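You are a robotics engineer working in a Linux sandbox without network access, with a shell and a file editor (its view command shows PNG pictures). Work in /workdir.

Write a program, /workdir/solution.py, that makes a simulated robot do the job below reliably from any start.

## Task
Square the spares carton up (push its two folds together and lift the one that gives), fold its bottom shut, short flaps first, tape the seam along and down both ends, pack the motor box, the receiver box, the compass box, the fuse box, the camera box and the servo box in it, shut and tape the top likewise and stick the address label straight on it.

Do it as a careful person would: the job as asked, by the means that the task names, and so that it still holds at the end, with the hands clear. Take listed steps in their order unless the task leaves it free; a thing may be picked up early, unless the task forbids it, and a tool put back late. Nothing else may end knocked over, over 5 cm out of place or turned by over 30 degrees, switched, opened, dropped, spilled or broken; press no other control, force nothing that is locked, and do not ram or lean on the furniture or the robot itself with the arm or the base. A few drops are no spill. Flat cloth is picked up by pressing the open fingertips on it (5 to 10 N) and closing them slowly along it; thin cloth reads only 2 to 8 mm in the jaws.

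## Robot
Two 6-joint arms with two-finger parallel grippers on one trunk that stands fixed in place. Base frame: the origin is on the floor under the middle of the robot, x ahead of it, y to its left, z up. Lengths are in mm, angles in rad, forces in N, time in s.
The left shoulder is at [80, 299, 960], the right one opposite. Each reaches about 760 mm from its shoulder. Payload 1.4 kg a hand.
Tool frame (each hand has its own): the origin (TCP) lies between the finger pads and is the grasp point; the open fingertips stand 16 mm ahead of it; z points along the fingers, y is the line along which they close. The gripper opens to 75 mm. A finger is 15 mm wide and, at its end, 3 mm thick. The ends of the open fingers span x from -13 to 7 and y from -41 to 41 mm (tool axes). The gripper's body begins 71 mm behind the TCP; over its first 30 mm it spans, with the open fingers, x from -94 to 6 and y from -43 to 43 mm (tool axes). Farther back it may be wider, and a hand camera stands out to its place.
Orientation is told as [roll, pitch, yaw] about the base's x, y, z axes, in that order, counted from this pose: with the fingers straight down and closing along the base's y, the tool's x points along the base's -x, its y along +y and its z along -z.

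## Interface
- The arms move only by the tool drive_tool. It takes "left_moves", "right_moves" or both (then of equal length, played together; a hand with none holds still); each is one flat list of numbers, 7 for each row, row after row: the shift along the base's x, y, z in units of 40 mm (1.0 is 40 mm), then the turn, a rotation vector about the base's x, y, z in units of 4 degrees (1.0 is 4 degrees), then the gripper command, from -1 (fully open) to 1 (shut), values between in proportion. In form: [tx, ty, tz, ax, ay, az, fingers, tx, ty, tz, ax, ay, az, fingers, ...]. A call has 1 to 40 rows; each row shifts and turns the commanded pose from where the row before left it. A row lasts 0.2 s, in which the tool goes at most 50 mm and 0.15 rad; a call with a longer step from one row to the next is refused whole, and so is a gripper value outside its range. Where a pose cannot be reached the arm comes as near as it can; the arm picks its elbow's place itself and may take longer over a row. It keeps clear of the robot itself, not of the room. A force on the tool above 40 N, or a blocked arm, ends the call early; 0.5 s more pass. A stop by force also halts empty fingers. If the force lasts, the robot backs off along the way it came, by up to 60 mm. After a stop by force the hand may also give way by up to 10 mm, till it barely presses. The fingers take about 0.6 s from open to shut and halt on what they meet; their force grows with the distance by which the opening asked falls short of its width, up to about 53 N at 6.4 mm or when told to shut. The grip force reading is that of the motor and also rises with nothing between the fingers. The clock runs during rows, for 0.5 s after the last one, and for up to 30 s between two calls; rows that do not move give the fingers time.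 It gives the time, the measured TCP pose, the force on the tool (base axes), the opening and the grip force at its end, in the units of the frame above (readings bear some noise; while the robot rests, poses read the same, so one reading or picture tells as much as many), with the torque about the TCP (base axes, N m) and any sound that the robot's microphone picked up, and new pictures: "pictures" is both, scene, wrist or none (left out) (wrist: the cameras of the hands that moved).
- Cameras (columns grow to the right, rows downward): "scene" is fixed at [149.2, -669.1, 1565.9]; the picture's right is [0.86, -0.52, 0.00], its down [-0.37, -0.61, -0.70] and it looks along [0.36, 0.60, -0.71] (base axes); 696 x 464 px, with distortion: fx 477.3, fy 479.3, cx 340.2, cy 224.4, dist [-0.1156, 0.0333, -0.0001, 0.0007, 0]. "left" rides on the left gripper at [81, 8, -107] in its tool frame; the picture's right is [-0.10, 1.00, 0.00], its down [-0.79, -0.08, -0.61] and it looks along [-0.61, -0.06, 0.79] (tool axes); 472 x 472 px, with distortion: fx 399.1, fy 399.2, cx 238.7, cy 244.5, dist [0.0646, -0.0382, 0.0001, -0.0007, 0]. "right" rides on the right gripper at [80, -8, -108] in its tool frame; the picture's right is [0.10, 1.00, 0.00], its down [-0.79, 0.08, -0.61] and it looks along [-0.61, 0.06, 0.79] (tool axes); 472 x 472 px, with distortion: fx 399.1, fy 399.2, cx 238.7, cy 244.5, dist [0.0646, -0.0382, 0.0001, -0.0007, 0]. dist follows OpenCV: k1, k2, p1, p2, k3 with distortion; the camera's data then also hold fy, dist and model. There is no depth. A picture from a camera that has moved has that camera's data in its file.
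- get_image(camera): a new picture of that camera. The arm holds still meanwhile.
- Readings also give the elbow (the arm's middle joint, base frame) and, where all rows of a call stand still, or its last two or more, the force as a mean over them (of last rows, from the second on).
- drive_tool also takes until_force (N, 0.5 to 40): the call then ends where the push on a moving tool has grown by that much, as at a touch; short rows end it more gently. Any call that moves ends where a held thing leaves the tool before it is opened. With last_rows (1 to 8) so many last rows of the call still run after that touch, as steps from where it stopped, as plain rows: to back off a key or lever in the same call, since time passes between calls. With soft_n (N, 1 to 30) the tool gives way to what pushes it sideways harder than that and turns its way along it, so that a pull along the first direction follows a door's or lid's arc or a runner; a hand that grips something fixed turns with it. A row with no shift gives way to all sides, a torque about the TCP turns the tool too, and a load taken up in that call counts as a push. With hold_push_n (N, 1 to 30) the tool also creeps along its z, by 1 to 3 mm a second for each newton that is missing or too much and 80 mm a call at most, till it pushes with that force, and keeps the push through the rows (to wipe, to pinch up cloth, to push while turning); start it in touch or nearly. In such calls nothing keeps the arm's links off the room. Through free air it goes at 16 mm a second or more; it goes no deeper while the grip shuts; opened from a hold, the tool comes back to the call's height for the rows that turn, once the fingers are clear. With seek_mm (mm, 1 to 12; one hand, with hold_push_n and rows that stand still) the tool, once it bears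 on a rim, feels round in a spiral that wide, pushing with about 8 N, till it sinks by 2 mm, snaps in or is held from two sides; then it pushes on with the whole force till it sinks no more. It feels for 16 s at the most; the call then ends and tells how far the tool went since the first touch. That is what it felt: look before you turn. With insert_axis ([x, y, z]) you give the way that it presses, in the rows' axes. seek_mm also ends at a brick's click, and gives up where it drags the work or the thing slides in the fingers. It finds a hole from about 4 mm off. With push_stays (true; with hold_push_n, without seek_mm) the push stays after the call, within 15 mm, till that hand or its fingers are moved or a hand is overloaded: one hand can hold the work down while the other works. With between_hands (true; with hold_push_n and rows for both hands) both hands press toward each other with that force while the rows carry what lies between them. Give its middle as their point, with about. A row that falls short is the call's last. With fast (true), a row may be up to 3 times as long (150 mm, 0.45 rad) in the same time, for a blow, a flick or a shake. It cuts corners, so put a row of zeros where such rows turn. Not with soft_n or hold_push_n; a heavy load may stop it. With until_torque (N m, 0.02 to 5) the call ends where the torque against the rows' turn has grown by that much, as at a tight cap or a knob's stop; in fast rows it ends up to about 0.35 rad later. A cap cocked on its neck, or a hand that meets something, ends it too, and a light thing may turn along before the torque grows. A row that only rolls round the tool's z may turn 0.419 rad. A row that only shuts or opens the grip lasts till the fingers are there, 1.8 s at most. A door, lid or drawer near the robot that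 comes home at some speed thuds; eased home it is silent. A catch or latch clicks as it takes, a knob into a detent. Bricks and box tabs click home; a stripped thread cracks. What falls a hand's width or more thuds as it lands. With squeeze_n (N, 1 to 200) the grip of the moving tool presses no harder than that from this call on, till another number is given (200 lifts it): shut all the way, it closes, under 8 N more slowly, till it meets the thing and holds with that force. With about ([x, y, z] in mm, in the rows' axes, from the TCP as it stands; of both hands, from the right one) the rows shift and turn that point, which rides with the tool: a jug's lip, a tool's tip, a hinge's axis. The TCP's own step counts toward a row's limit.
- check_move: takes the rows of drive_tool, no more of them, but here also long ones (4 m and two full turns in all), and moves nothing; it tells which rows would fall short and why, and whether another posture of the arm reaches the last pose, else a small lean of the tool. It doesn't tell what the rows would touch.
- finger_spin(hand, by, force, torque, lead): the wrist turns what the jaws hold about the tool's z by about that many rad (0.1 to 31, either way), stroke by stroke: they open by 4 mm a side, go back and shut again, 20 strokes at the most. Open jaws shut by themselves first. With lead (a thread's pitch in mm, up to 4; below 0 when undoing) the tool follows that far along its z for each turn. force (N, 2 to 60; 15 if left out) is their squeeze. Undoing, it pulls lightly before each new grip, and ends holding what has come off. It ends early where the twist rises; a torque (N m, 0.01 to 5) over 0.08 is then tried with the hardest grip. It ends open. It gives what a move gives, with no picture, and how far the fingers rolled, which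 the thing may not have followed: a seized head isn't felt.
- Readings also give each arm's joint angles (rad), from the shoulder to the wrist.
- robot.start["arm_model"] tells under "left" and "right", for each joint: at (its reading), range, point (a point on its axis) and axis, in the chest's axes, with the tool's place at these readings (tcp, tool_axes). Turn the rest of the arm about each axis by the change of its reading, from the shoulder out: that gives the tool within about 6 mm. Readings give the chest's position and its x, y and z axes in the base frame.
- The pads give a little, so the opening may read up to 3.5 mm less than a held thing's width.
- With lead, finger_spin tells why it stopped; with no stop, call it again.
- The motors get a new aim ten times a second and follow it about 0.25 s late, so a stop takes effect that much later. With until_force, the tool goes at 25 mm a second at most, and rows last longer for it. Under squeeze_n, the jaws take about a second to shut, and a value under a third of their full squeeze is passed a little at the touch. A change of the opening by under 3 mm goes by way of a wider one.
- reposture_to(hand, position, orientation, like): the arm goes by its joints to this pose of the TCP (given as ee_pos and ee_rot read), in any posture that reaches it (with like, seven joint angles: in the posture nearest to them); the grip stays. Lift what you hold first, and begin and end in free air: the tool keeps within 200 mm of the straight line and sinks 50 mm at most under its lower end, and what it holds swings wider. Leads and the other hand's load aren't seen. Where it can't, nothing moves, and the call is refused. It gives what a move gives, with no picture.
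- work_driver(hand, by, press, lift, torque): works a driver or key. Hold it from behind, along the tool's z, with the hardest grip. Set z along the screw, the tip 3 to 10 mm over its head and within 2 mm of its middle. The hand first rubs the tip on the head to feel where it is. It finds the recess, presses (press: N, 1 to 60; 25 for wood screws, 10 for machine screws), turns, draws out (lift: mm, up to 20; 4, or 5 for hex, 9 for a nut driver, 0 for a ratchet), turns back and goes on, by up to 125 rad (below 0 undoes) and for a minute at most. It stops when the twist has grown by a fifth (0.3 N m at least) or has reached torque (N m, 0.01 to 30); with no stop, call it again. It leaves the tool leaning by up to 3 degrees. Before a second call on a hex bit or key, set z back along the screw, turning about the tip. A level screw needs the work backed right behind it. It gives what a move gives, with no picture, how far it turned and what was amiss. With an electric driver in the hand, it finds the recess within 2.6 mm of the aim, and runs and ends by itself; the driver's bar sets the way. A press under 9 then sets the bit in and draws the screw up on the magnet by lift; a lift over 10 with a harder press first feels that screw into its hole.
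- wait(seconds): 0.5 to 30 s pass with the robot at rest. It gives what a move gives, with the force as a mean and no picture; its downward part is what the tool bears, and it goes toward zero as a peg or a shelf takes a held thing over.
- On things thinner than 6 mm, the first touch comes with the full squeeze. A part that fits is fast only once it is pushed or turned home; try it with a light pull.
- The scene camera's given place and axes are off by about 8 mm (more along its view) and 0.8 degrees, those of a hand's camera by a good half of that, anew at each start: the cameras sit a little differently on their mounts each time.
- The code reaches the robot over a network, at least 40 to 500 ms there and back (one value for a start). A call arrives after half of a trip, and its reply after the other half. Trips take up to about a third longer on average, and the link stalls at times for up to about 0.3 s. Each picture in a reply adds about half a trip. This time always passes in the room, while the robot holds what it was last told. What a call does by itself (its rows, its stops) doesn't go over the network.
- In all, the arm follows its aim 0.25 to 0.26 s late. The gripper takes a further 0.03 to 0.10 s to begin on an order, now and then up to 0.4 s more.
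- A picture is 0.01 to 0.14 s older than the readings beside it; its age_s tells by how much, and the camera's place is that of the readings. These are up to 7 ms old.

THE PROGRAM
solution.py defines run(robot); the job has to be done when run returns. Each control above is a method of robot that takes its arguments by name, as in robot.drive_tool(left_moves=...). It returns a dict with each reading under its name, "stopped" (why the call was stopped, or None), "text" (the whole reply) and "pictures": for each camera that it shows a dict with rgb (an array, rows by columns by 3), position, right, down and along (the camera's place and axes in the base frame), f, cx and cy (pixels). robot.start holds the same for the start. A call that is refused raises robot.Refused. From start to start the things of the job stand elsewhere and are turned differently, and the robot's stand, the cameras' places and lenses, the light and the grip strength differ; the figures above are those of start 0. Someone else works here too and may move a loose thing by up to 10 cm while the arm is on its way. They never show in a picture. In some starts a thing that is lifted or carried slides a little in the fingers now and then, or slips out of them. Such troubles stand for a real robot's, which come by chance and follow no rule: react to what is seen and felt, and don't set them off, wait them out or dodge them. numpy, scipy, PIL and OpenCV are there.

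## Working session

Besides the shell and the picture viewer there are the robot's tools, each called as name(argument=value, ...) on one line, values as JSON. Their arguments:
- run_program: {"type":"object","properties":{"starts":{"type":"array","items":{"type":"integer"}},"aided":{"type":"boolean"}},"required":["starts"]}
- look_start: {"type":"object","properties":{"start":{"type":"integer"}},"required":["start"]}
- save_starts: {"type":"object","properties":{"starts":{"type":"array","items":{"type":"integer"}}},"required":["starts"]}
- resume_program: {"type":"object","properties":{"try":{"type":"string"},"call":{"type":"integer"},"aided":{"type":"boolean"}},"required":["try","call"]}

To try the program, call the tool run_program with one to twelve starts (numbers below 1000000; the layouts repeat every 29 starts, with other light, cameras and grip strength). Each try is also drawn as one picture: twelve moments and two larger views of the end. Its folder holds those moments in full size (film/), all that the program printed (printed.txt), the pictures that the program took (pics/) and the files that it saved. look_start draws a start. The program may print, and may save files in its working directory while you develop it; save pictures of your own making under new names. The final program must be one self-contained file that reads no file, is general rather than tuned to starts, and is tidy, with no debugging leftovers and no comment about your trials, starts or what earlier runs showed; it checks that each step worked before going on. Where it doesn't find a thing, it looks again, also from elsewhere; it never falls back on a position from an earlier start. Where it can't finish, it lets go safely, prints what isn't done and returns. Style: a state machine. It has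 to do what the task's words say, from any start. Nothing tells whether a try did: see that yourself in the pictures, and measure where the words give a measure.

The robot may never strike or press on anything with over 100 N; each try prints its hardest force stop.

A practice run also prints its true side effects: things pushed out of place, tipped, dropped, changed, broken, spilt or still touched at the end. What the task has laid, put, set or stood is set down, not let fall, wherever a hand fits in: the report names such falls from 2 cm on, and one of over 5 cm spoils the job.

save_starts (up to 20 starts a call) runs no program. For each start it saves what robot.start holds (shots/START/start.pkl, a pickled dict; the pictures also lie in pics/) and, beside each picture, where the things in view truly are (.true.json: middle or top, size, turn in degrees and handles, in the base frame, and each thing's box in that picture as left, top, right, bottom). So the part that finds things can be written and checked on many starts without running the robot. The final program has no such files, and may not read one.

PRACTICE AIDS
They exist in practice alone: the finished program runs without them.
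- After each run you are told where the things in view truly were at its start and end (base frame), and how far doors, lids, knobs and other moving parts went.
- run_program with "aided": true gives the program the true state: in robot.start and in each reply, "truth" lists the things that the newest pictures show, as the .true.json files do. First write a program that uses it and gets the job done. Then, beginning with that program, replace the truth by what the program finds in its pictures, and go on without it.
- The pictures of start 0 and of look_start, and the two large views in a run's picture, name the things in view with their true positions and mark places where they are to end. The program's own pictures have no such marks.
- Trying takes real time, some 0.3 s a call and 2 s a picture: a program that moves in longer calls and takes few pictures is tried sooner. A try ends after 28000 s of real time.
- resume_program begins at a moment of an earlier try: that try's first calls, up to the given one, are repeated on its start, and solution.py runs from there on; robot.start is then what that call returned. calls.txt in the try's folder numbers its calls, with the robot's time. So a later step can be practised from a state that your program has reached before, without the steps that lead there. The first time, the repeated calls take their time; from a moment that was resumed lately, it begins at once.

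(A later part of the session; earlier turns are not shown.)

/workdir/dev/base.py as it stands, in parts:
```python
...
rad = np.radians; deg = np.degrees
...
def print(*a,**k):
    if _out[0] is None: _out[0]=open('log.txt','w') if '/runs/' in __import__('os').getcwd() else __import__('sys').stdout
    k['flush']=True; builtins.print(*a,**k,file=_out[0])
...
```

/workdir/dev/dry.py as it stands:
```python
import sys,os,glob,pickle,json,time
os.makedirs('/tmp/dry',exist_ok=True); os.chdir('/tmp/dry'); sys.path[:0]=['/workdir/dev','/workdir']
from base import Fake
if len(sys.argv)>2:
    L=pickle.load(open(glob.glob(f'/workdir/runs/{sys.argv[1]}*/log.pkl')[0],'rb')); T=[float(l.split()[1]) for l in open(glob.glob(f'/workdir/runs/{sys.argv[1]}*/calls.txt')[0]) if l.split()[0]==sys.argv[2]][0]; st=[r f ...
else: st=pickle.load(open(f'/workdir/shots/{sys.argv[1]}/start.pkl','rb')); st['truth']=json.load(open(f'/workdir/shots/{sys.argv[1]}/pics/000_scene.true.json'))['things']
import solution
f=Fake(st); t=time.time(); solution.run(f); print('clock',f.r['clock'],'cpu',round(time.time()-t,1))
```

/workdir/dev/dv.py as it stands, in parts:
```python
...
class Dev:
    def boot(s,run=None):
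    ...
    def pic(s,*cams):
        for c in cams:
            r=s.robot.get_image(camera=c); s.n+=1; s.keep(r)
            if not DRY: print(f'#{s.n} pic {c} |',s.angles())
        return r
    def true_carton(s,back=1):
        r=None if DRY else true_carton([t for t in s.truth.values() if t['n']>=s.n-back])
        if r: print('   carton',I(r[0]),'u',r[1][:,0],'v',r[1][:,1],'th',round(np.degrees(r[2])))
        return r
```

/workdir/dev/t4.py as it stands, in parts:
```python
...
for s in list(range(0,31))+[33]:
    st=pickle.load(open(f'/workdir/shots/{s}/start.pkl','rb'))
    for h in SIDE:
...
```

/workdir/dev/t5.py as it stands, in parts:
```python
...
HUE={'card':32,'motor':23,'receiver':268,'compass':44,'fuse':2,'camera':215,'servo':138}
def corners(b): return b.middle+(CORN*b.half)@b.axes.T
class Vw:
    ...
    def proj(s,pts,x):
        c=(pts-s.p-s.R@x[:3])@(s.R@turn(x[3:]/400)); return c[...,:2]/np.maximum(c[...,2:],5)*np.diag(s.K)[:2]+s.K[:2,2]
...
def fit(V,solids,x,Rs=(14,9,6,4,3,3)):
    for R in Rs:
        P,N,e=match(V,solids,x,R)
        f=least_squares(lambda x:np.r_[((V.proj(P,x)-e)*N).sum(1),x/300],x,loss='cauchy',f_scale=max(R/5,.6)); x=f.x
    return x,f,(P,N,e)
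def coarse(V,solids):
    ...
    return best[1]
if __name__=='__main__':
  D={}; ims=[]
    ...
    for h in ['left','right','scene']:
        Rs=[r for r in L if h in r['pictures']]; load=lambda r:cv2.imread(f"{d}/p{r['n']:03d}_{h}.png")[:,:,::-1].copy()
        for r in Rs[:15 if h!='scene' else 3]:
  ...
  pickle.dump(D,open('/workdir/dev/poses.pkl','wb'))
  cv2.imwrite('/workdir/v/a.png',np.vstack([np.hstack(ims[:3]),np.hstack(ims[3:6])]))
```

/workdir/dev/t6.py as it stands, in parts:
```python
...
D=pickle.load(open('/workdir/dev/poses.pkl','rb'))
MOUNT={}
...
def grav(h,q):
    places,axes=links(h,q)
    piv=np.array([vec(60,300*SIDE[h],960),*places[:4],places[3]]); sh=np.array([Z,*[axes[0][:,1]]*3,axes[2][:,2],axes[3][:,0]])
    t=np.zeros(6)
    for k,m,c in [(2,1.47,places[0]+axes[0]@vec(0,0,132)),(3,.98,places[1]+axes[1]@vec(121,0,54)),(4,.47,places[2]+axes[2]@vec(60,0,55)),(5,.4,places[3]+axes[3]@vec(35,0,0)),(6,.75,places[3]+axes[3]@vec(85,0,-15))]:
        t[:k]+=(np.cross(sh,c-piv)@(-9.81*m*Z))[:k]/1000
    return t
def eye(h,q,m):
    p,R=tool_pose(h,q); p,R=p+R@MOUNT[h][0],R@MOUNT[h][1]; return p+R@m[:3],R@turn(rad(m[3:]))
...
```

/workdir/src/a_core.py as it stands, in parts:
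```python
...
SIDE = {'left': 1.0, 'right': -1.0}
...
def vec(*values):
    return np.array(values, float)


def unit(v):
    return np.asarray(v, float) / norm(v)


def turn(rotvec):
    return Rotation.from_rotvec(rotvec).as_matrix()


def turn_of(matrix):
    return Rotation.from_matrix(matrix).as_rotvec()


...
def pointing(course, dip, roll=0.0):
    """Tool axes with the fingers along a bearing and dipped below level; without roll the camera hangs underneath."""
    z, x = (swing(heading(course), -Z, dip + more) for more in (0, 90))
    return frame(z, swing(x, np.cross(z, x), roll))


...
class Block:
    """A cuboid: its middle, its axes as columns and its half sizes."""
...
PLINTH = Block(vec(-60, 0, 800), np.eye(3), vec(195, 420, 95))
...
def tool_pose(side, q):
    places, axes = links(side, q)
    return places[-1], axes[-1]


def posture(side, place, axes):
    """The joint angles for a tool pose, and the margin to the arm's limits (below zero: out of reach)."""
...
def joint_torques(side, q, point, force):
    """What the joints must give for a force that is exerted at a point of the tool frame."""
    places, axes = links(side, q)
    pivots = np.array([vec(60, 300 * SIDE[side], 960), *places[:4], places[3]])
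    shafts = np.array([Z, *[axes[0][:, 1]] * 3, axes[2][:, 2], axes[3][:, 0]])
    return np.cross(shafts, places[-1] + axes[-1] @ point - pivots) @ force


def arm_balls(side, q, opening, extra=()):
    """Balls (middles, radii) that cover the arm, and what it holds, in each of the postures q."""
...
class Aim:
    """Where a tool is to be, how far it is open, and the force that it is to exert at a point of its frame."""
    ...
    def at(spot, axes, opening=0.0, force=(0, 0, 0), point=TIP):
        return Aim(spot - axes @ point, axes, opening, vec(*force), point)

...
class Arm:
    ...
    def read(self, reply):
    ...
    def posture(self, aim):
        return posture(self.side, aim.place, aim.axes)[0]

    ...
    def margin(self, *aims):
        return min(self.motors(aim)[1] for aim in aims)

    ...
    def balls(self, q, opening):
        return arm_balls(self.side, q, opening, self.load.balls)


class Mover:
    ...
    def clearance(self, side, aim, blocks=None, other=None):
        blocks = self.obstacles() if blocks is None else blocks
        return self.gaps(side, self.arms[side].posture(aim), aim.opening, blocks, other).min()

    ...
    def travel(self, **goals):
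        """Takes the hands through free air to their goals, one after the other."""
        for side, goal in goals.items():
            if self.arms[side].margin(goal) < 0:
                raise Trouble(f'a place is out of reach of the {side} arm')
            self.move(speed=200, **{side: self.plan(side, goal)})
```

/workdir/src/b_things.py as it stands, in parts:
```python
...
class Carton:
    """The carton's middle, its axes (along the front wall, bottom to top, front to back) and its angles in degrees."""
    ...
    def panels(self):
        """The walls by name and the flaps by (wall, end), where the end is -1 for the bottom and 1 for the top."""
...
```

```bash
cd /workdir && cat > dev/t7.py <<'E'
exec(open('/workdir/dev/t6.py').read().split('for st in D:\n  for h in SIDE')[0])
for st,h in [(1,'left'),(1,'right'),(4,'left')]:
    Vs=[v for v in D[st] if v['h']==h and np.median(abs(v['res']))<.5 and np.sqrt(np.diag(v['cov'])).max()<2.5 and norm(v['true'][0]-v['given'][0])<40]
    L=pickle.load(open(f'/workdir/runs/030_start{st}/log.pkl','rb'))
    for v in Vs:
        R=v['given'][1]@MOUNT[h][1].T; v['q']=posture(h,v['given'][0]-R@MOUNT[h][0],R)[0]; v['g']=grav(h,v['q']); v['W']=np.linalg.cholesky(np.linalg.inv(v['cov']*4+np.eye(6)*.1)).T
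        r=[r for r in L if r['n']==v['n']][0]; v['lag']=np.degrees(posture(h,*r['cmd'][h])[0]-v['q'])
    def err(v,dq,m):
        p,R=eye(h,v['q']+rad(dq),m); return np.r_[v['true'][1].T@(p-v['true'][0]),400*turn_of(v['true'][1].T@R)]
    sig=np.r_[[3]*6,[5]*3,[.5]*3,np.tile([.3,.15,.15,.3,.4,.4],len(Vs))]
    f=least_squares(lambda x:np.r_[np.concatenate([v['W']@err(v,(x*sig)[:6]+(x*sig)[12+6*i:18+6*i],(x*sig)[6:12]) for i,v in enumerate(Vs)]),x],np.zeros(len(sig)),max_nfev=8,method='lm'); x=f.x*sig
    print(st,h,f.cost,x[:12])
    for i,v in enumerate(Vs): print(v['n'],x[12+6*i:18+6*i],'lag',v['lag'].round(1),'g',v['g'].round(2)[1:])
E
time python3 dev/t7.py
```

```text
left [79.7818, 8.1406, -107.7494, -0.4971, -0.5479, 1.6013] [0.5188, 0.3953, 0.3556, 0.0013, 0.0013, 0.0012]
right [79.5664, -8.0133, -108.0133, -0.5337, -0.4848, 1.4151] [0.3382, 0.3998, 0.2806, 0.0012, 0.0014, 0.001]
1 left 55.0666323991093 [ 0.92  1.38 -1.67  2.52 -2.41  3.77  1.64  0.82  5.28 -0.23 -0.05  0.05]
0 [-0.02  0.02 -0.1  -0.27 -0.41 -0.08] lag [ 0.1 -0.1  0.1 -0.   0.   0.1] g [ 6.    5.3   0.15 -0.03 -0.  ]
5 [-0.2  -0.05 -0.06 -0.   -0.01 -0.22] lag [-0.2  0.2  0.3 -0.2  0.  -0.1] g [7.57 5.76 0.51 0.14 0.02]
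8 [-0.15 -0.3  -0.16  0.27 -0.16 -0.24] lag [ 0.1  0.4 -0.1  0.1  0.3  0. ] g [ 7.79  5.91  0.68 -0.08  0.01]
12 [-0.41 -0.02 -0.05  0.13  0.14 -0.08] lag [ 0.3 -0.3  0.2 -0.1 -0.2 -0.1] g [6.14 6.25 0.98 0.04 0.04]
19 [ 0.01  0.18  0.01 -0.26  0.6   0.05] lag [ 0.  -0.3  0.4 -0.4  0.3 -0.4] g [ 9.26  5.88  0.73 -0.27  0.02]
22 [ 0.24  0.09 -0.04 -0.11  0.35  0.09] lag [-0.  -0.7  0.6  0.1 -0.2  0.4] g [ 5.13  5.9   0.64 -0.19  0.  ]
26 [ 0.04 -0.02  0.08  0.16 -0.15  0.16] lag [ 0.1 -0.4  0.5 -0.4 -0.2  0.4] g [ 3.19  6.31  1.24 -0.22 -0.04]
29 [ 0.28 -0.01  0.08  0.16 -0.36  0.37] lag [ 0.6  0.2 -0.1  0.2 -0.8  0.6] g [ 3.92  6.13  1.35 -0.16 -0.05]
36 [-0.37 -0.09  0.    0.34  0.05 -0.11] lag [ 0.1  0.6 -0.6  0.2 -0.2  0.1] g [7.31 5.88 0.81 0.37 0.04]
40 [ 0.05  0.22  0.02 -0.14  0.28 -0.02] lag [-0.3 -0.1  0.2  0.3  0.6 -0.2] g [5.62 5.91 0.67 0.19 0.02]
43 [ 0.17 -0.25 -0.1   0.32 -0.46  0.02] lag [-0.1  0.3 -0.7  0.3  0.3 -0.3] g [ 7.92  5.93  0.86 -0.2  -0.03]
47 [ 0.37  0.19  0.01 -0.11 -0.02  0.09] lag [-0.2  0.4 -0.4  0.5 -0.3  0.2] g [ 9.25  5.93  0.66 -0.01 -0.01]
50 [-0.01  0.05  0.31 -0.48  0.1   0.  ] lag [-0.3  0.6  0.2 -1.5  0.2 -0.5] g [-1.15  6.4   1.28  0.09 -0.03]
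1 right 103.5179395483524 [ 1.73 -2.98  3.94 -6.41 -0.45 -0.22  4.4   2.05  1.75  1.04 -0.35 -0.4 ]
55 [-0.47  0.09  0.08 -0.42  0.1  -0.21] lag [ 0.1  1.3 -1.5  0.2  0.1  0.3] g [ 9.59  5.96  0.69 -0.17 -0.02]
58 [-0.34  0.11  0.08 -0.18  0.23 -0.15] lag [ 0.2  0.5 -0.5  0.3 -0.2 -0.1] g [10.29  6.09  0.89  0.01  0.01]
62 [-0.48  0.1   0.18  0.02  0.75 -0.41] lag [-0.1  0.8 -1.   0.5 -0.2  0.6] g [10.85  5.57  0.43  0.    0.  ]
65 [-0.4   0.18  0.09 -0.31  0.11 -0.19] lag [ 0.2 -0.1 -0.2 -0.2 -0.   0.2] g [10.33  5.84  0.59 -0.04 -0.01]
69 [-0.24 -0.45 -0.04  0.25 -0.12 -0.05] lag [-0.  -0.1 -0.2  0.2 -0.1  0.2] g [ 8.29  5.98  0.71 -0.11 -0.02]
72 [ 0.18 -0.04 -0.06  0.17 -0.33 -0.24] lag [ 0.1  0.3 -0.3  0.3 -0.4 -0.2] g [9.12 6.   0.95 0.36 0.04]
76 [0.21 0.21 0.05 0.27 0.14 0.12] lag [ 0.   0.4 -0.7  0.4 -0.1 -0.5] g [11.35  5.78  0.52  0.49  0.07]
79 [0.58 0.1  0.06 0.19 0.19 0.6 ] lag [ 0.1 -0.2 -0.4  0.7  0.5  0.2] g [9.81 5.26 0.02 0.45 0.07]
83 [ 0.51  0.07 -0.24  0.   -0.45 -0.12] lag [-0.2 -0.1 -0.1  0.   0.5 -0.2] g [7.89 6.18 1.33 0.2  0.06]
86 [ 0.42 -0.12 -0.23 -0.24 -0.34  0.07] lag [ 0.2  0.   0.   0.2  0.2 -0.2] g [6.83 6.19 1.19 0.03 0.04]
90 [-0.11 -0.15 -0.04  0.03 -0.12  0.03] lag [ 0.4  0.4 -0.5  0.1  0.3  0.2] g [ 9.03  6.15  0.93 -0.14  0.03]
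93 [-0.3   0.04  0.06 -0.13 -0.07 -0.11] lag [ 0.4  0.7 -1.  -0.  -0.5  0.5] g [10.08  6.17  0.95 -0.12  0.02]
97 [ 0.27 -0.    0.02  0.05  0.16  0.51] lag [ 0.4 -0.3 -0.4  0.2 -0.4  0.1] g [9.1  5.85 0.68 0.07 0.02]
100 [ 0.2  -0.16  0.    0.24 -0.26  0.13] lag [-0.   0.1  0.2 -0.8  0.6 -0. ] g [10.2   5.93  0.7  -0.17  0.03]
4 left 64.1389488159979 [ 1.3   0.48 -0.33  0.69 -3.12  0.3   5.93 -1.85 -7.3  -0.1   0.02 -0.14]
0 [-0.2   0.08  0.01 -0.15 -0.66 -0.39] lag [-0.   0.2 -0.2  0.1 -0.1 -0.1] g [ 5.83  5.43  0.19 -0.09 -0.  ]
5 [-0.06  0.06 -0.06  0.22  0.44 -0.05] lag [ 0.1 -0.3  0.2  0.  -0.4  0.1] g [5.64 5.9  0.66 0.18 0.02]
8 [-0.46 -0.03 -0.14  0.29  0.1  -0.17] lag [-0.   0.4  0.2 -0.7 -0.3 -0.2] g [7.35 5.89 0.8  0.37 0.04]
12 [ 0.12 -0.05 -0.06  0.04 -0.26 -0.06] lag [-0.1  0.6 -0.5 -0.1  0.4 -0.1] g [ 7.9   5.95  0.86 -0.2  -0.03]
15 [-0.12  0.03 -0.08 -0.15 -0.3  -0.19] lag [ 0.3 -0.1  0.1 -0.1 -0.4  0. ] g [7.6  5.74 0.49 0.14 0.02]
19 [-0.01 -0.04 -0.11 -0.18 -0.02 -0.22] lag [-0.1  0.4 -0.3  0.1  0.2 -0.1] g [ 7.78  5.9   0.67 -0.08  0.01]
22 [ 0.    0.08 -0.01 -0.25 -0.13 -0.08] lag [ 0.  -0.4  0.5 -0.5 -0.3 -0.3] g [6.15 6.24 0.98 0.04 0.04]
26 [ 0.07 -0.17 -0.14 -0.04 -0.09 -0.07] lag [-0.1  0.5 -0.8  0.6  0.2  0. ] g [ 9.83  5.84  0.6  -0.14 -0.  ]
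29 [-0.22  0.15 -0.02 -0.01  0.6  -0.04] lag [ 0.1 -0.4  0.4 -0.8  0.4 -0.1] g [ 9.27  5.86  0.72 -0.27  0.02]
33 [ 0.11  0.02 -0.    0.09  0.42  0.03] lag [-0.3 -0.2  0.4  0.1 -0.1  0. ] g [ 5.06  5.91  0.64 -0.19  0.  ]
36 [ 0.33 -0.06  0.22 -0.13 -0.34  0.73] lag [ 0.6 -0.1  0.3 -0.6 -0.4  0.7] g [ 3.15  6.31  1.24 -0.22 -0.04]
40 [ 0.27 -0.05  0.23  0.04 -0.26  0.43] lag [ 0.6  0.5 -0.3 -0.1 -0.5  0.4] g [ 3.88  6.13  1.34 -0.16 -0.05]
43 [-0.04  0.07 -0.05  0.3  -0.17  0.23] lag [ 0.4  0.5 -0.3 -0.2 -0.5 -0.4] g [4.58 5.86 1.26 0.24 0.05]
47 [ 0.49 -0.05  0.24 -0.51 -0.09  0.07] lag [ 0.3 -0.1  0.3  0.1 -0.1  0.3] g [-1.07  6.44  1.3   0.09 -0.03]
50 [-0.26 -0.04 -0.01  0.45  0.71 -0.2 ] lag [ 0.   0.4 -1.1  1.   0.1  0.1] g [ 9.24  5.92  0.66 -0.01 -0.01]
real	0m3.457s
user	0m3.358s
sys	0m0.087s
```

```bash
cd /workdir && cat > dev/t7.py <<'E'
exec(open('/workdir/dev/t6.py').read().split('for st in D:\n  for h in SIDE')[0])
for st in D:
  for h in SIDE:
    Vs=[v for v in D[st] if v['h']==h and v['n']>0 and np.median(abs(v['res']))<.5 and np.sqrt(np.diag(v['cov'])).max()<2.5 and norm(v['true'][0]-v['given'][0])<40]
    L=pickle.load(open(f'/workdir/runs/030_start{st}/log.pkl','rb'))
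    for v in Vs:
        R=v['given'][1]@MOUNT[h][1].T; v['q']=posture(h,v['given'][0]-R@MOUNT[h][0],R)[0]; v['g']=grav(h,v['q']); v['W']=np.linalg.cholesky(np.linalg.inv(v['cov']*4+np.eye(6)*.1)).T
        prev=[r['joints'][h] for r in L if r['n']<v['n'] and norm(r['joints'][h]-v['q'])>.05][-1]; v['dir']=np.clip((v['q']-prev)/.02,-1,1)
    def err(v,dq,m):
        p,R=eye(h,v['q']+rad(dq),m); return np.r_[v['true'][1].T@(p-v['true'][0]),400*turn_of(v['true'][1].T@R)]
    for mode in range(2):
        sig=np.r_[[3]*6,[5]*3,[.5]*3,[.5]*6,[1e-3+mode*.5]*12]
        dq=lambda v,x:x[:6]+x[12:18]*v['dir']+x[18:24]*np.tanh(v['g']/.02)*[0,1,0,0,1,1]+x[24:30]*(v['g']-[0,7,6,.8,0,0])
        f=least_squares(lambda x:np.r_[np.concatenate([v['W']@err(v,dq(v,x*sig),(x*sig)[6:12]) for v in Vs]),x],np.zeros(len(sig)),method='lm'); x=f.x*sig
        E=np.array([err(v,dq(v,x),x[6:12]) for v in Vs])
        print(st,h[0],f'cost {f.cost:.0f}','dir',x[12:18],*(['gs',x[[19,22,23]],'fl',x[25:29]] if mode else ['off',x[:6]]),'rms',np.sqrt((np.c_[E[:,0]+E[:,4],E[:,1]-E[:,3],E[:,2],E[:,5]]**2).mean(0)).round(1))
E
time python3 dev/t7.py
```

```text
left [79.7818, 8.1406, -107.7494, -0.4971, -0.5479, 1.6013] [0.5188, 0.3953, 0.3556, 0.0013, 0.0013, 0.0012]
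right [79.5664, -8.0133, -108.0133, -0.5337, -0.4848, 1.4151] [0.3382, 0.3998, 0.2806, 0.0012, 0.0014, 0.001]
1 l cost 252 dir [-0.16 -0.04  0.01 -0.02 -0.03 -0.06] off [ 0.75  1.53 -1.98  2.77 -2.08  3.64] rms [1.9 1.5 2.1 1.6]
1 l cost 200 dir [-0.18 -0.06 -0.02 -0.01 -0.06 -0.04] gs [0.38 0.08 0.1 ] fl [-0.02  0.17  0.28 -0.84] rms [1.7 1.4 2.2 1.3]
1 r cost 388 dir [-0.11 -0.03 -0.19 -0.04 -0.06  0.06] off [ 1.47 -1.58  3.07 -6.51 -0.05 -0.4 ] rms [1.8 1.8 2.4 2.4]
1 r cost 259 dir [-0.1  -0.04 -0.07 -0.02 -0.03  0.02] gs [-0.07  0.13 -0.14] fl [ 0.18 -0.96  1.05  0.26] rms [1.3 1.  2.6 2. ]
4 l cost 351 dir [-0.1   0.01  0.03 -0.08 -0.01  0.05] off [ 1.21  0.54 -0.73  1.08 -2.78  0.25] rms [2.2 1.  1.7 1.7]
4 l cost 282 dir [-0.11 -0.05  0.08  0.07 -0.01  0.04] gs [0.54 0.1  0.05] fl [ 0.01 -0.08  0.39 -0.79] rms [1.8 1.1 1.7 1.9]
4 r cost 123 dir [-0.1  -0.05 -0.13 -0.02 -0.06  0.03] off [ 0.11 -0.52  1.7  -2.62  0.61 -0.51] rms [1.  1.  1.  1.1]
4 r cost 71 dir [-0.09 -0.07 -0.08 -0.01 -0.02  0.06] gs [-0.03  0.15  0.04] fl [ 0.09 -0.42  0.67  0.2 ] rms [0.6 0.8 0.9 1.2]
7 l cost 163 dir [-0.17  0.05 -0.03  0.11 -0.02  0.12] off [ 0.01 -0.38  0.94 -1.05 -0.11  0.36] rms [0.8 1.6 1.2 1.9]
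7 l cost 107 dir [-0.16 -0.04  0.02  0.06 -0.04  0.17] gs [ 0.18 -0.1   0.02] fl [ 0.07 -0.16  0.27  0.3 ] rms [0.8 1.  1.1 1.7]
7 r cost 141 dir [-0.14 -0.07  0.07  0.02 -0.03  0.09] off [-1.03  1.34 -0.89  2.41  0.09 -2.37] rms [0.8 1.3 1.4 1.7]
7 r cost 123 dir [-0.14 -0.08  0.05  0.02 -0.05 -0.  ] gs [ 0.03  0.01 -0.15] fl [ 0.05 -0.5   0.76 -0.25] rms [0.7 1.3 1.4 1.7]
8 l cost 174 dir [-0.09 -0.   -0.09 -0.09 -0.03  0.03] off [-0.66 -0.02 -0.17 -0.13  1.38 -1.3 ] rms [0.9 1.1 1.5 1.7]
8 l cost 139 dir [-0.09 -0.05 -0.03 -0.02 -0.03  0.04] gs [0.23 0.04 0.03] fl [ 0.05 -0.05  0.21 -0.22] rms [0.9 0.6 1.4 1.6]
8 r cost 176 dir [-0.12 -0.01 -0.    0.   -0.05  0.08] off [-0.24  0.1   0.66 -1.05  1.   -5.73] rms [1.  0.9 1.4 1.2]
8 r cost 132 dir [-0.12 -0.04  0.05  0.04 -0.07  0.06] gs [-0.01  0.03 -0.02] fl [ 0.13 -0.51  0.97  0.06] rms [0.8 0.8 1.2 1.3]
real	0m5.260s
user	0m4.975s
sys	0m0.064s
```

```bash
cd /workdir && cat > dev/t8.py <<'E'
import sys; sys.path.insert(0,'/workdir/dev')
from t5 import *
import json
def truth(s):
    T={}
    for c in ('scene','left','right'):
        for t in json.load(open(f'/workdir/shots/{s}/pics/000_{c}.true.json'))['things']: T[t['name']]=t
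    return T
def scene(s):
    st=pickle.load(open(f'/workdir/shots/{s}/start.pkl','rb')); T=truth(s); P=st['pictures']['scene']; V=Vw(P,P['rgb'])
    c,M,th=true_carton(T.values()); u=unit(M[:,0]*vec(1,1,0)); C=Carton(vec(c[0],c[1],746.1),np.c_[u,np.cross(Z,u),Z],2.2)
    solids=[('card',corners(b)) for b in C.panels().values()]
    for k in HUE:
        if k+' box' in T: t=T[k+' box']; solids.append((k,corners(Block(vec(*t['centre']),turn(Z*rad(t['yaw'])),vec(*t['size'])/2))))
    for hh in SIDE:
        m,rr=arm_balls(hh,Arm(hh,st).joints,75)
        for p,ra,dd in zip(V.proj(m[0],np.zeros(6)),rr,norm(m[0]-V.p,axis=1)): cv2.circle(V.bad,p.astype(int),int((ra+25)*V.K[0,0]/dd),1,-1)
    x,f,_=fit(V,solids,coarse(V,solids),(6,4,3,3)); return V,x,T
if __name__=='__main__':
  ims=[]
  for s in range(0,29):
    try: V,x,T=scene(s)
    except Exception as e: print(s,'fail'); continue
    if s==0: print(list(T))
    g=np.stack(np.broadcast_arrays((1100-np.arange(0,1100,5.))[:,None],(800-np.arange(0,1600,5.))[None],740.),-1); m=V.proj(g,x).astype(np.float32)
    im=cv2.remap(V.raw,m[...,0],m[...,1],cv2.INTER_LINEAR)[:,:,::-1].copy(); cv2.putText(im,str(s),(3,14),0,.5,(0,0,255))
    for xx in range(200,1001,200):
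        for yy in range(-600,601,200): cv2.circle(im,((800-yy)//5,(1100-xx)//5),1+(yy==0 and xx==400),(255,0,0),-1)
    ims.append(im)
  ims+=[ims[0]*0]*(30-len(ims))
  cv2.imwrite('/workdir/v/a.png',np.vstack([np.hstack(ims[i:i+5]) for i in range(0,30,5)]))
E
python3 dev/t8.py
```

```text
['spares carton', 'motor box', 'spares carton inside', 'receiver box', 'compass box', 'fuse box', 'camera box', 'servo box', 'address label', 'spares carton back bottom flap', 'spares carton right bottom flap', 'spares carton left bottom flap', 'spares carton left wall', 'spares carton front bottom flap', 'spares carton left top flap', 'spares carton back wall']
```

View /workdir/v/a.png

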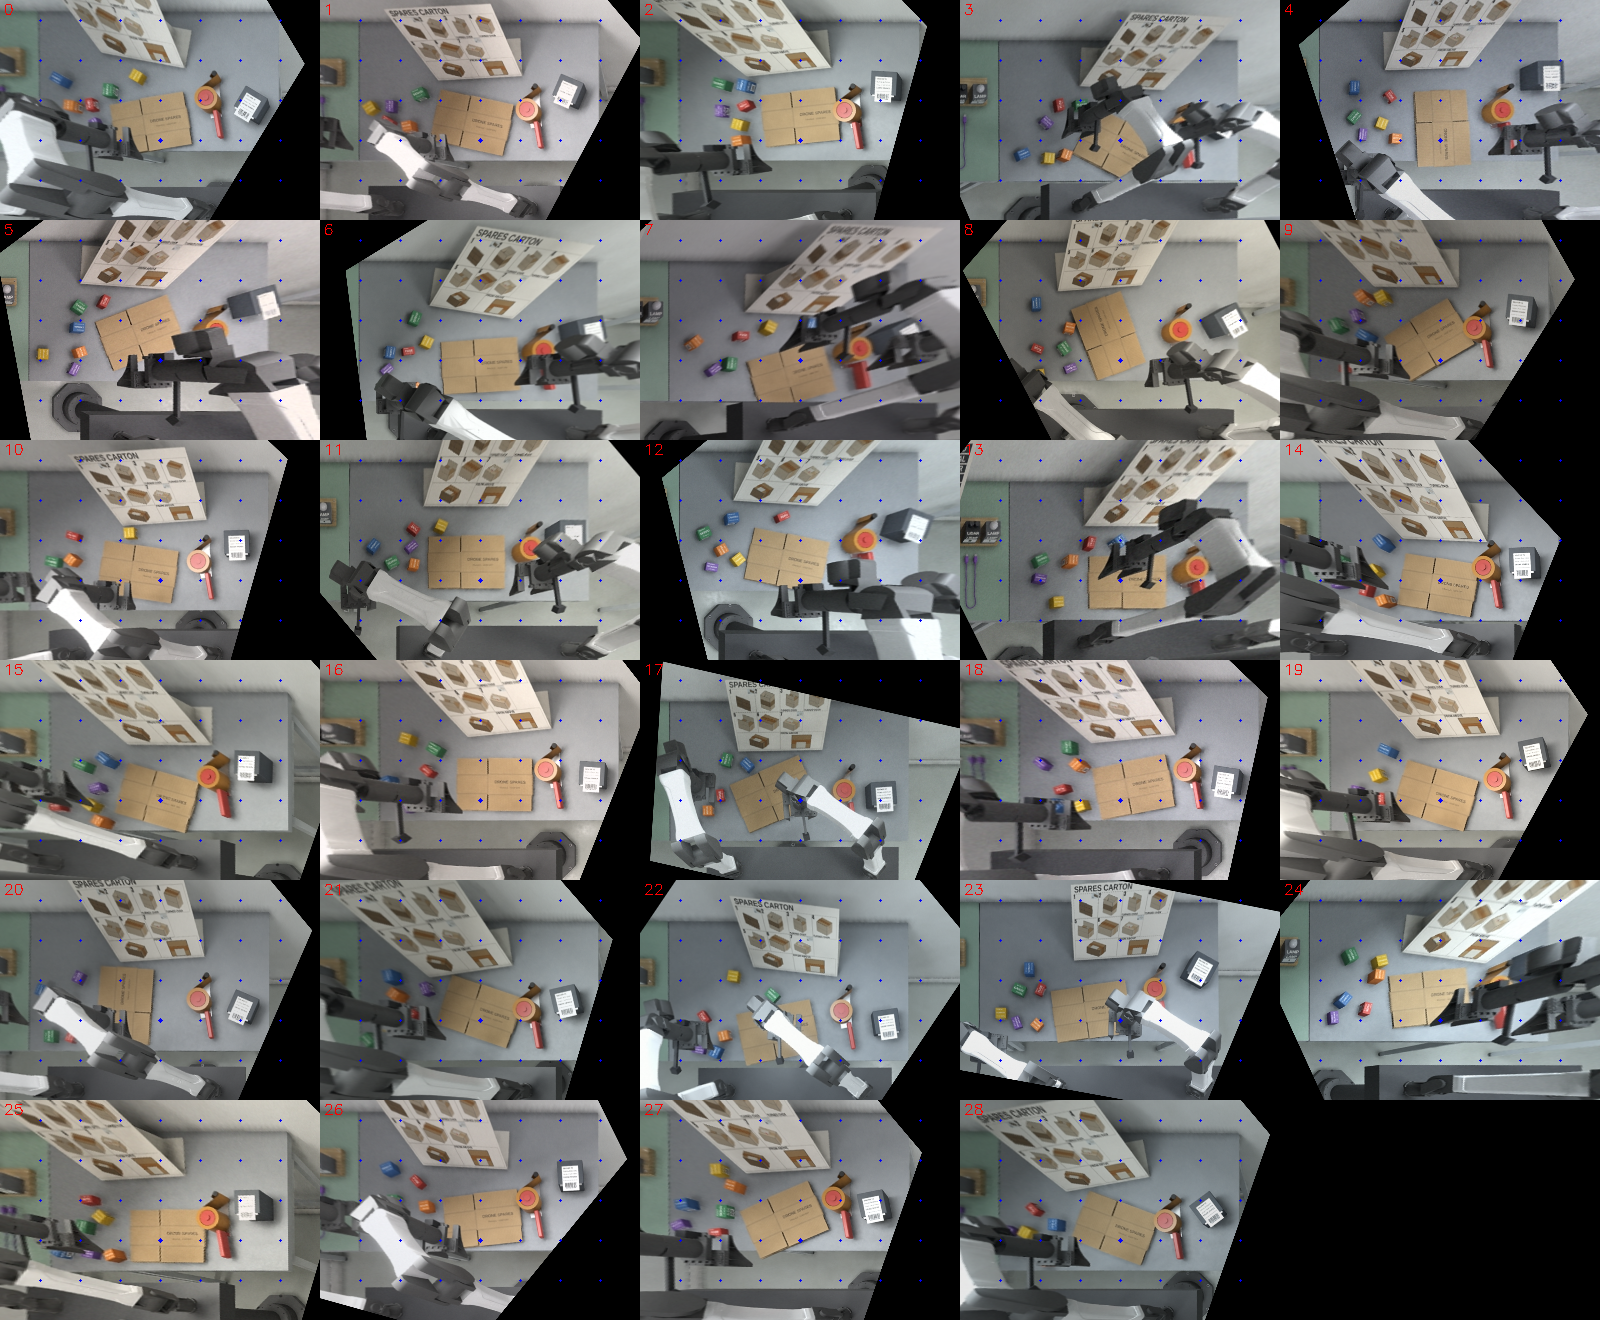

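```bash
cd /workdir && cat > dev/t9.py <<'E'
import sys; sys.path.insert(0,'/workdir/dev')
from opt import *
MT=(vec(79.8,8.1,-107.8),turn([-0.4971,-0.5479,1.6013]))
blocks=[PLINTH,Block(vec(500,0,770),np.eye(3),vec(500,900,50)),Block(vec(770,0,900),np.eye(3),vec(200,330,200))]
pts=np.array([(x,y,750) for x in (300,400,500,600,700) for y in (-150,0,150,300,450,580)],float)
def eye(q,x):
    p,R=tool_pose('left',q+x[:6]); p,R=p+R@MT[0],R@MT[1]; return p+R@x[6:9],R@turn(x[9:12])
def px(q,x,P):
    p,R=eye(q,x); c=(P-p)@R; return c[:,:2]/np.maximum(c[:,2:],1)*399+240
def info(q):
    x=np.zeros(12); u=px(q,x,pts); vis=(u[:,0]>15)&(u[:,0]<457)&(u[:,1]>15)&((u[:,1]<215)|((abs(u[:,0]-235)<85)&(u[:,1]<370)))
    use=vis&(pts[:,0]<650)&(pts[:,1]<400)
    J=np.zeros((len(pts),2,12+2*len(pts)))
    for k in range(12): J[...,k]=(px(q,x+np.eye(12)[k]*1e-4,pts)-u)/1e-4
    for k in range(2):
        d=(px(q,x,pts+np.eye(3)[k]*.01)-u)/.01
        for i in range(len(pts)): J[i,:,12+2*i+k]=d[i]
    J=J[use].reshape(-1,J.shape[2]); S=np.eye(len(J))*1+J[:,:6]@J[:,:6].T*rad(.2)**2
    return J.T@np.linalg.solve(S,J),vis
rng=np.random.default_rng(0); C=[]
while len(C)<1200:
    v=np.round([rng.uniform(200,520)/10,rng.uniform(60,560)/10,rng.uniform(870,1080)/10,rng.uniform(-100,60)/10,rng.uniform(50,110)/10,rng.uniform(-70,70)/10])*10
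    a=Aim.at(v[:3],pointing(*v[3:]),75)
    if M.left.margin(a)>.12 and M.clearance('left',a,blocks,Aim.at(vec(300,-430,960),pointing(-20,75),75))>30 and M.left.balls(M.left.posture(a),75)[0][0,:,0].min()>20:
        H,vis=info(M.left.posture(a))
        if vis.sum()>5: C.append((v,H,vis,M.left.posture(a)))
W=[]
while len(W)<60:
    a=Aim.at(vec(rng.uniform(300,600),rng.uniform(-50,500),rng.uniform(750,1000)),pointing(rng.uniform(-100,40),rng.uniform(30,100),rng.uniform(-90,90)))
    if M.left.margin(a)>0: W.append(np.array([joint_torques('left',M.left.posture(a),TIP,e) for e in np.eye(3)]))
W=np.concatenate(W); WW=W.T@W/60
P0=np.diag(1/np.r_[rad([.1,1,1.5,3,2,3]),[1.5]*3,rad([.5]*3),[100]*60]**2)
def cost(S):
    P=np.linalg.inv(P0+sum(C[i][1] for i in S)); cov=sum(C[i][2]*1 for i in S)
    return np.sqrt(np.trace(WW@P[:6,:6]))+.3*(cov==0).sum()+.08*(cov==1).sum()
S=list(range(7))
for it in range(3):
    for k in range(7): S[k]=min(range(len(C)),key=lambda i:cost(S[:k]+[i]+S[k+1:]))
    print(cost(S),sum(C[i][2]*1 for i in S).reshape(5,6).tolist())
import itertools
o=min(itertools.permutations(S),key=lambda p:sum(abs(C[a][3]-C[b][3]).max() for a,b in zip(p,p[1:])))
for i in o: print(tuple(int(v) for v in C[i][0]),C[i][3])
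E
time python3 dev/t9.py
```

```text
2.721523631040507 [[2, 2, 3, 3, 2, 2], [3, 4, 5, 3, 4, 2], [4, 4, 4, 4, 4, 3], [2, 4, 4, 3, 2, 2], [3, 3, 3, 3, 2, 2]]
2.6890429886982674 [[2, 3, 2, 2, 3, 2], [3, 4, 5, 3, 4, 2], [4, 4, 5, 4, 4, 3], [3, 4, 4, 3, 2, 2], [4, 3, 3, 3, 2, 2]]
2.6890429886982674 [[2, 3, 2, 2, 3, 2], [3, 4, 5, 3, 4, 2], [4, 4, 5, 4, 4, 3], [3, 4, 4, 3, 2, 2], [4, 3, 3, 3, 2, 2]]
(490, 250, 1020, -70, 60, 40) [ 0.    0.41  1.14  1.39 -0.49  1.87]
(200, 440, 910, -50, 50, -30) [ 1.16  0.04  2.1   1.35 -0.61  1.62]
(220, 510, 970, -40, 70, -20) [ 1.01  0.05  1.75  1.4  -0.35  1.37]
(210, 470, 940, -20, 50, -60) [ 1.3  -0.05  2.09  1.17 -0.7   0.62]
(430, 70, 940, 0, 80, 20) [-0.58  0.69  0.98  1.33  0.09 -0.22]
(340, 200, 910, 50, 50, 30) [-0.65  0.14  1.98  0.99  0.7  -0.99]
(280, 100, 880, -50, 60, -30) [-0.62 -0.17  2.39  0.41 -0.13 -0.3 ]
real	0m8.275s
user	0m8.014s
sys	0m0.104s
```

```bash
cd /workdir && cat > solution.py <<'E'
import sys; sys.path.insert(0,'/workdir/dev')
from dv import *
SURVEY=[(210,470,940,-20,50,-60),(200,440,910,-50,50,-30),(490,250,1020,-70,60,40),(430,70,940,0,80,20),(280,100,880,-50,60,-30),(340,200,910,50,50,30),(220,510,970,-40,70,-20)]
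class B(Dev,Mover):
    def obstacles(s): return [PLINTH,Block(vec(500,0,770),np.eye(3),vec(500,900,50)),Block(vec(770,0,900),np.eye(3),vec(200,330,200))]
def run(robot):
    b=B(robot).boot()
    P={h:[Aim.at(vec(x,y*s,z),pointing(c*s,d,r*s),75) for x,y,z,c,d,r in SURVEY] for h,s in SIDE.items()}
    b.travel(right=P['right'][-1])
    for h in ('left','right'):
        for a in P[h]: b.travel(**{h:a}); b.pic(h)
    b.pic('scene')
E
python3 dev/dry.py 3
```

```text
clock 41.5 cpu 0.4
```

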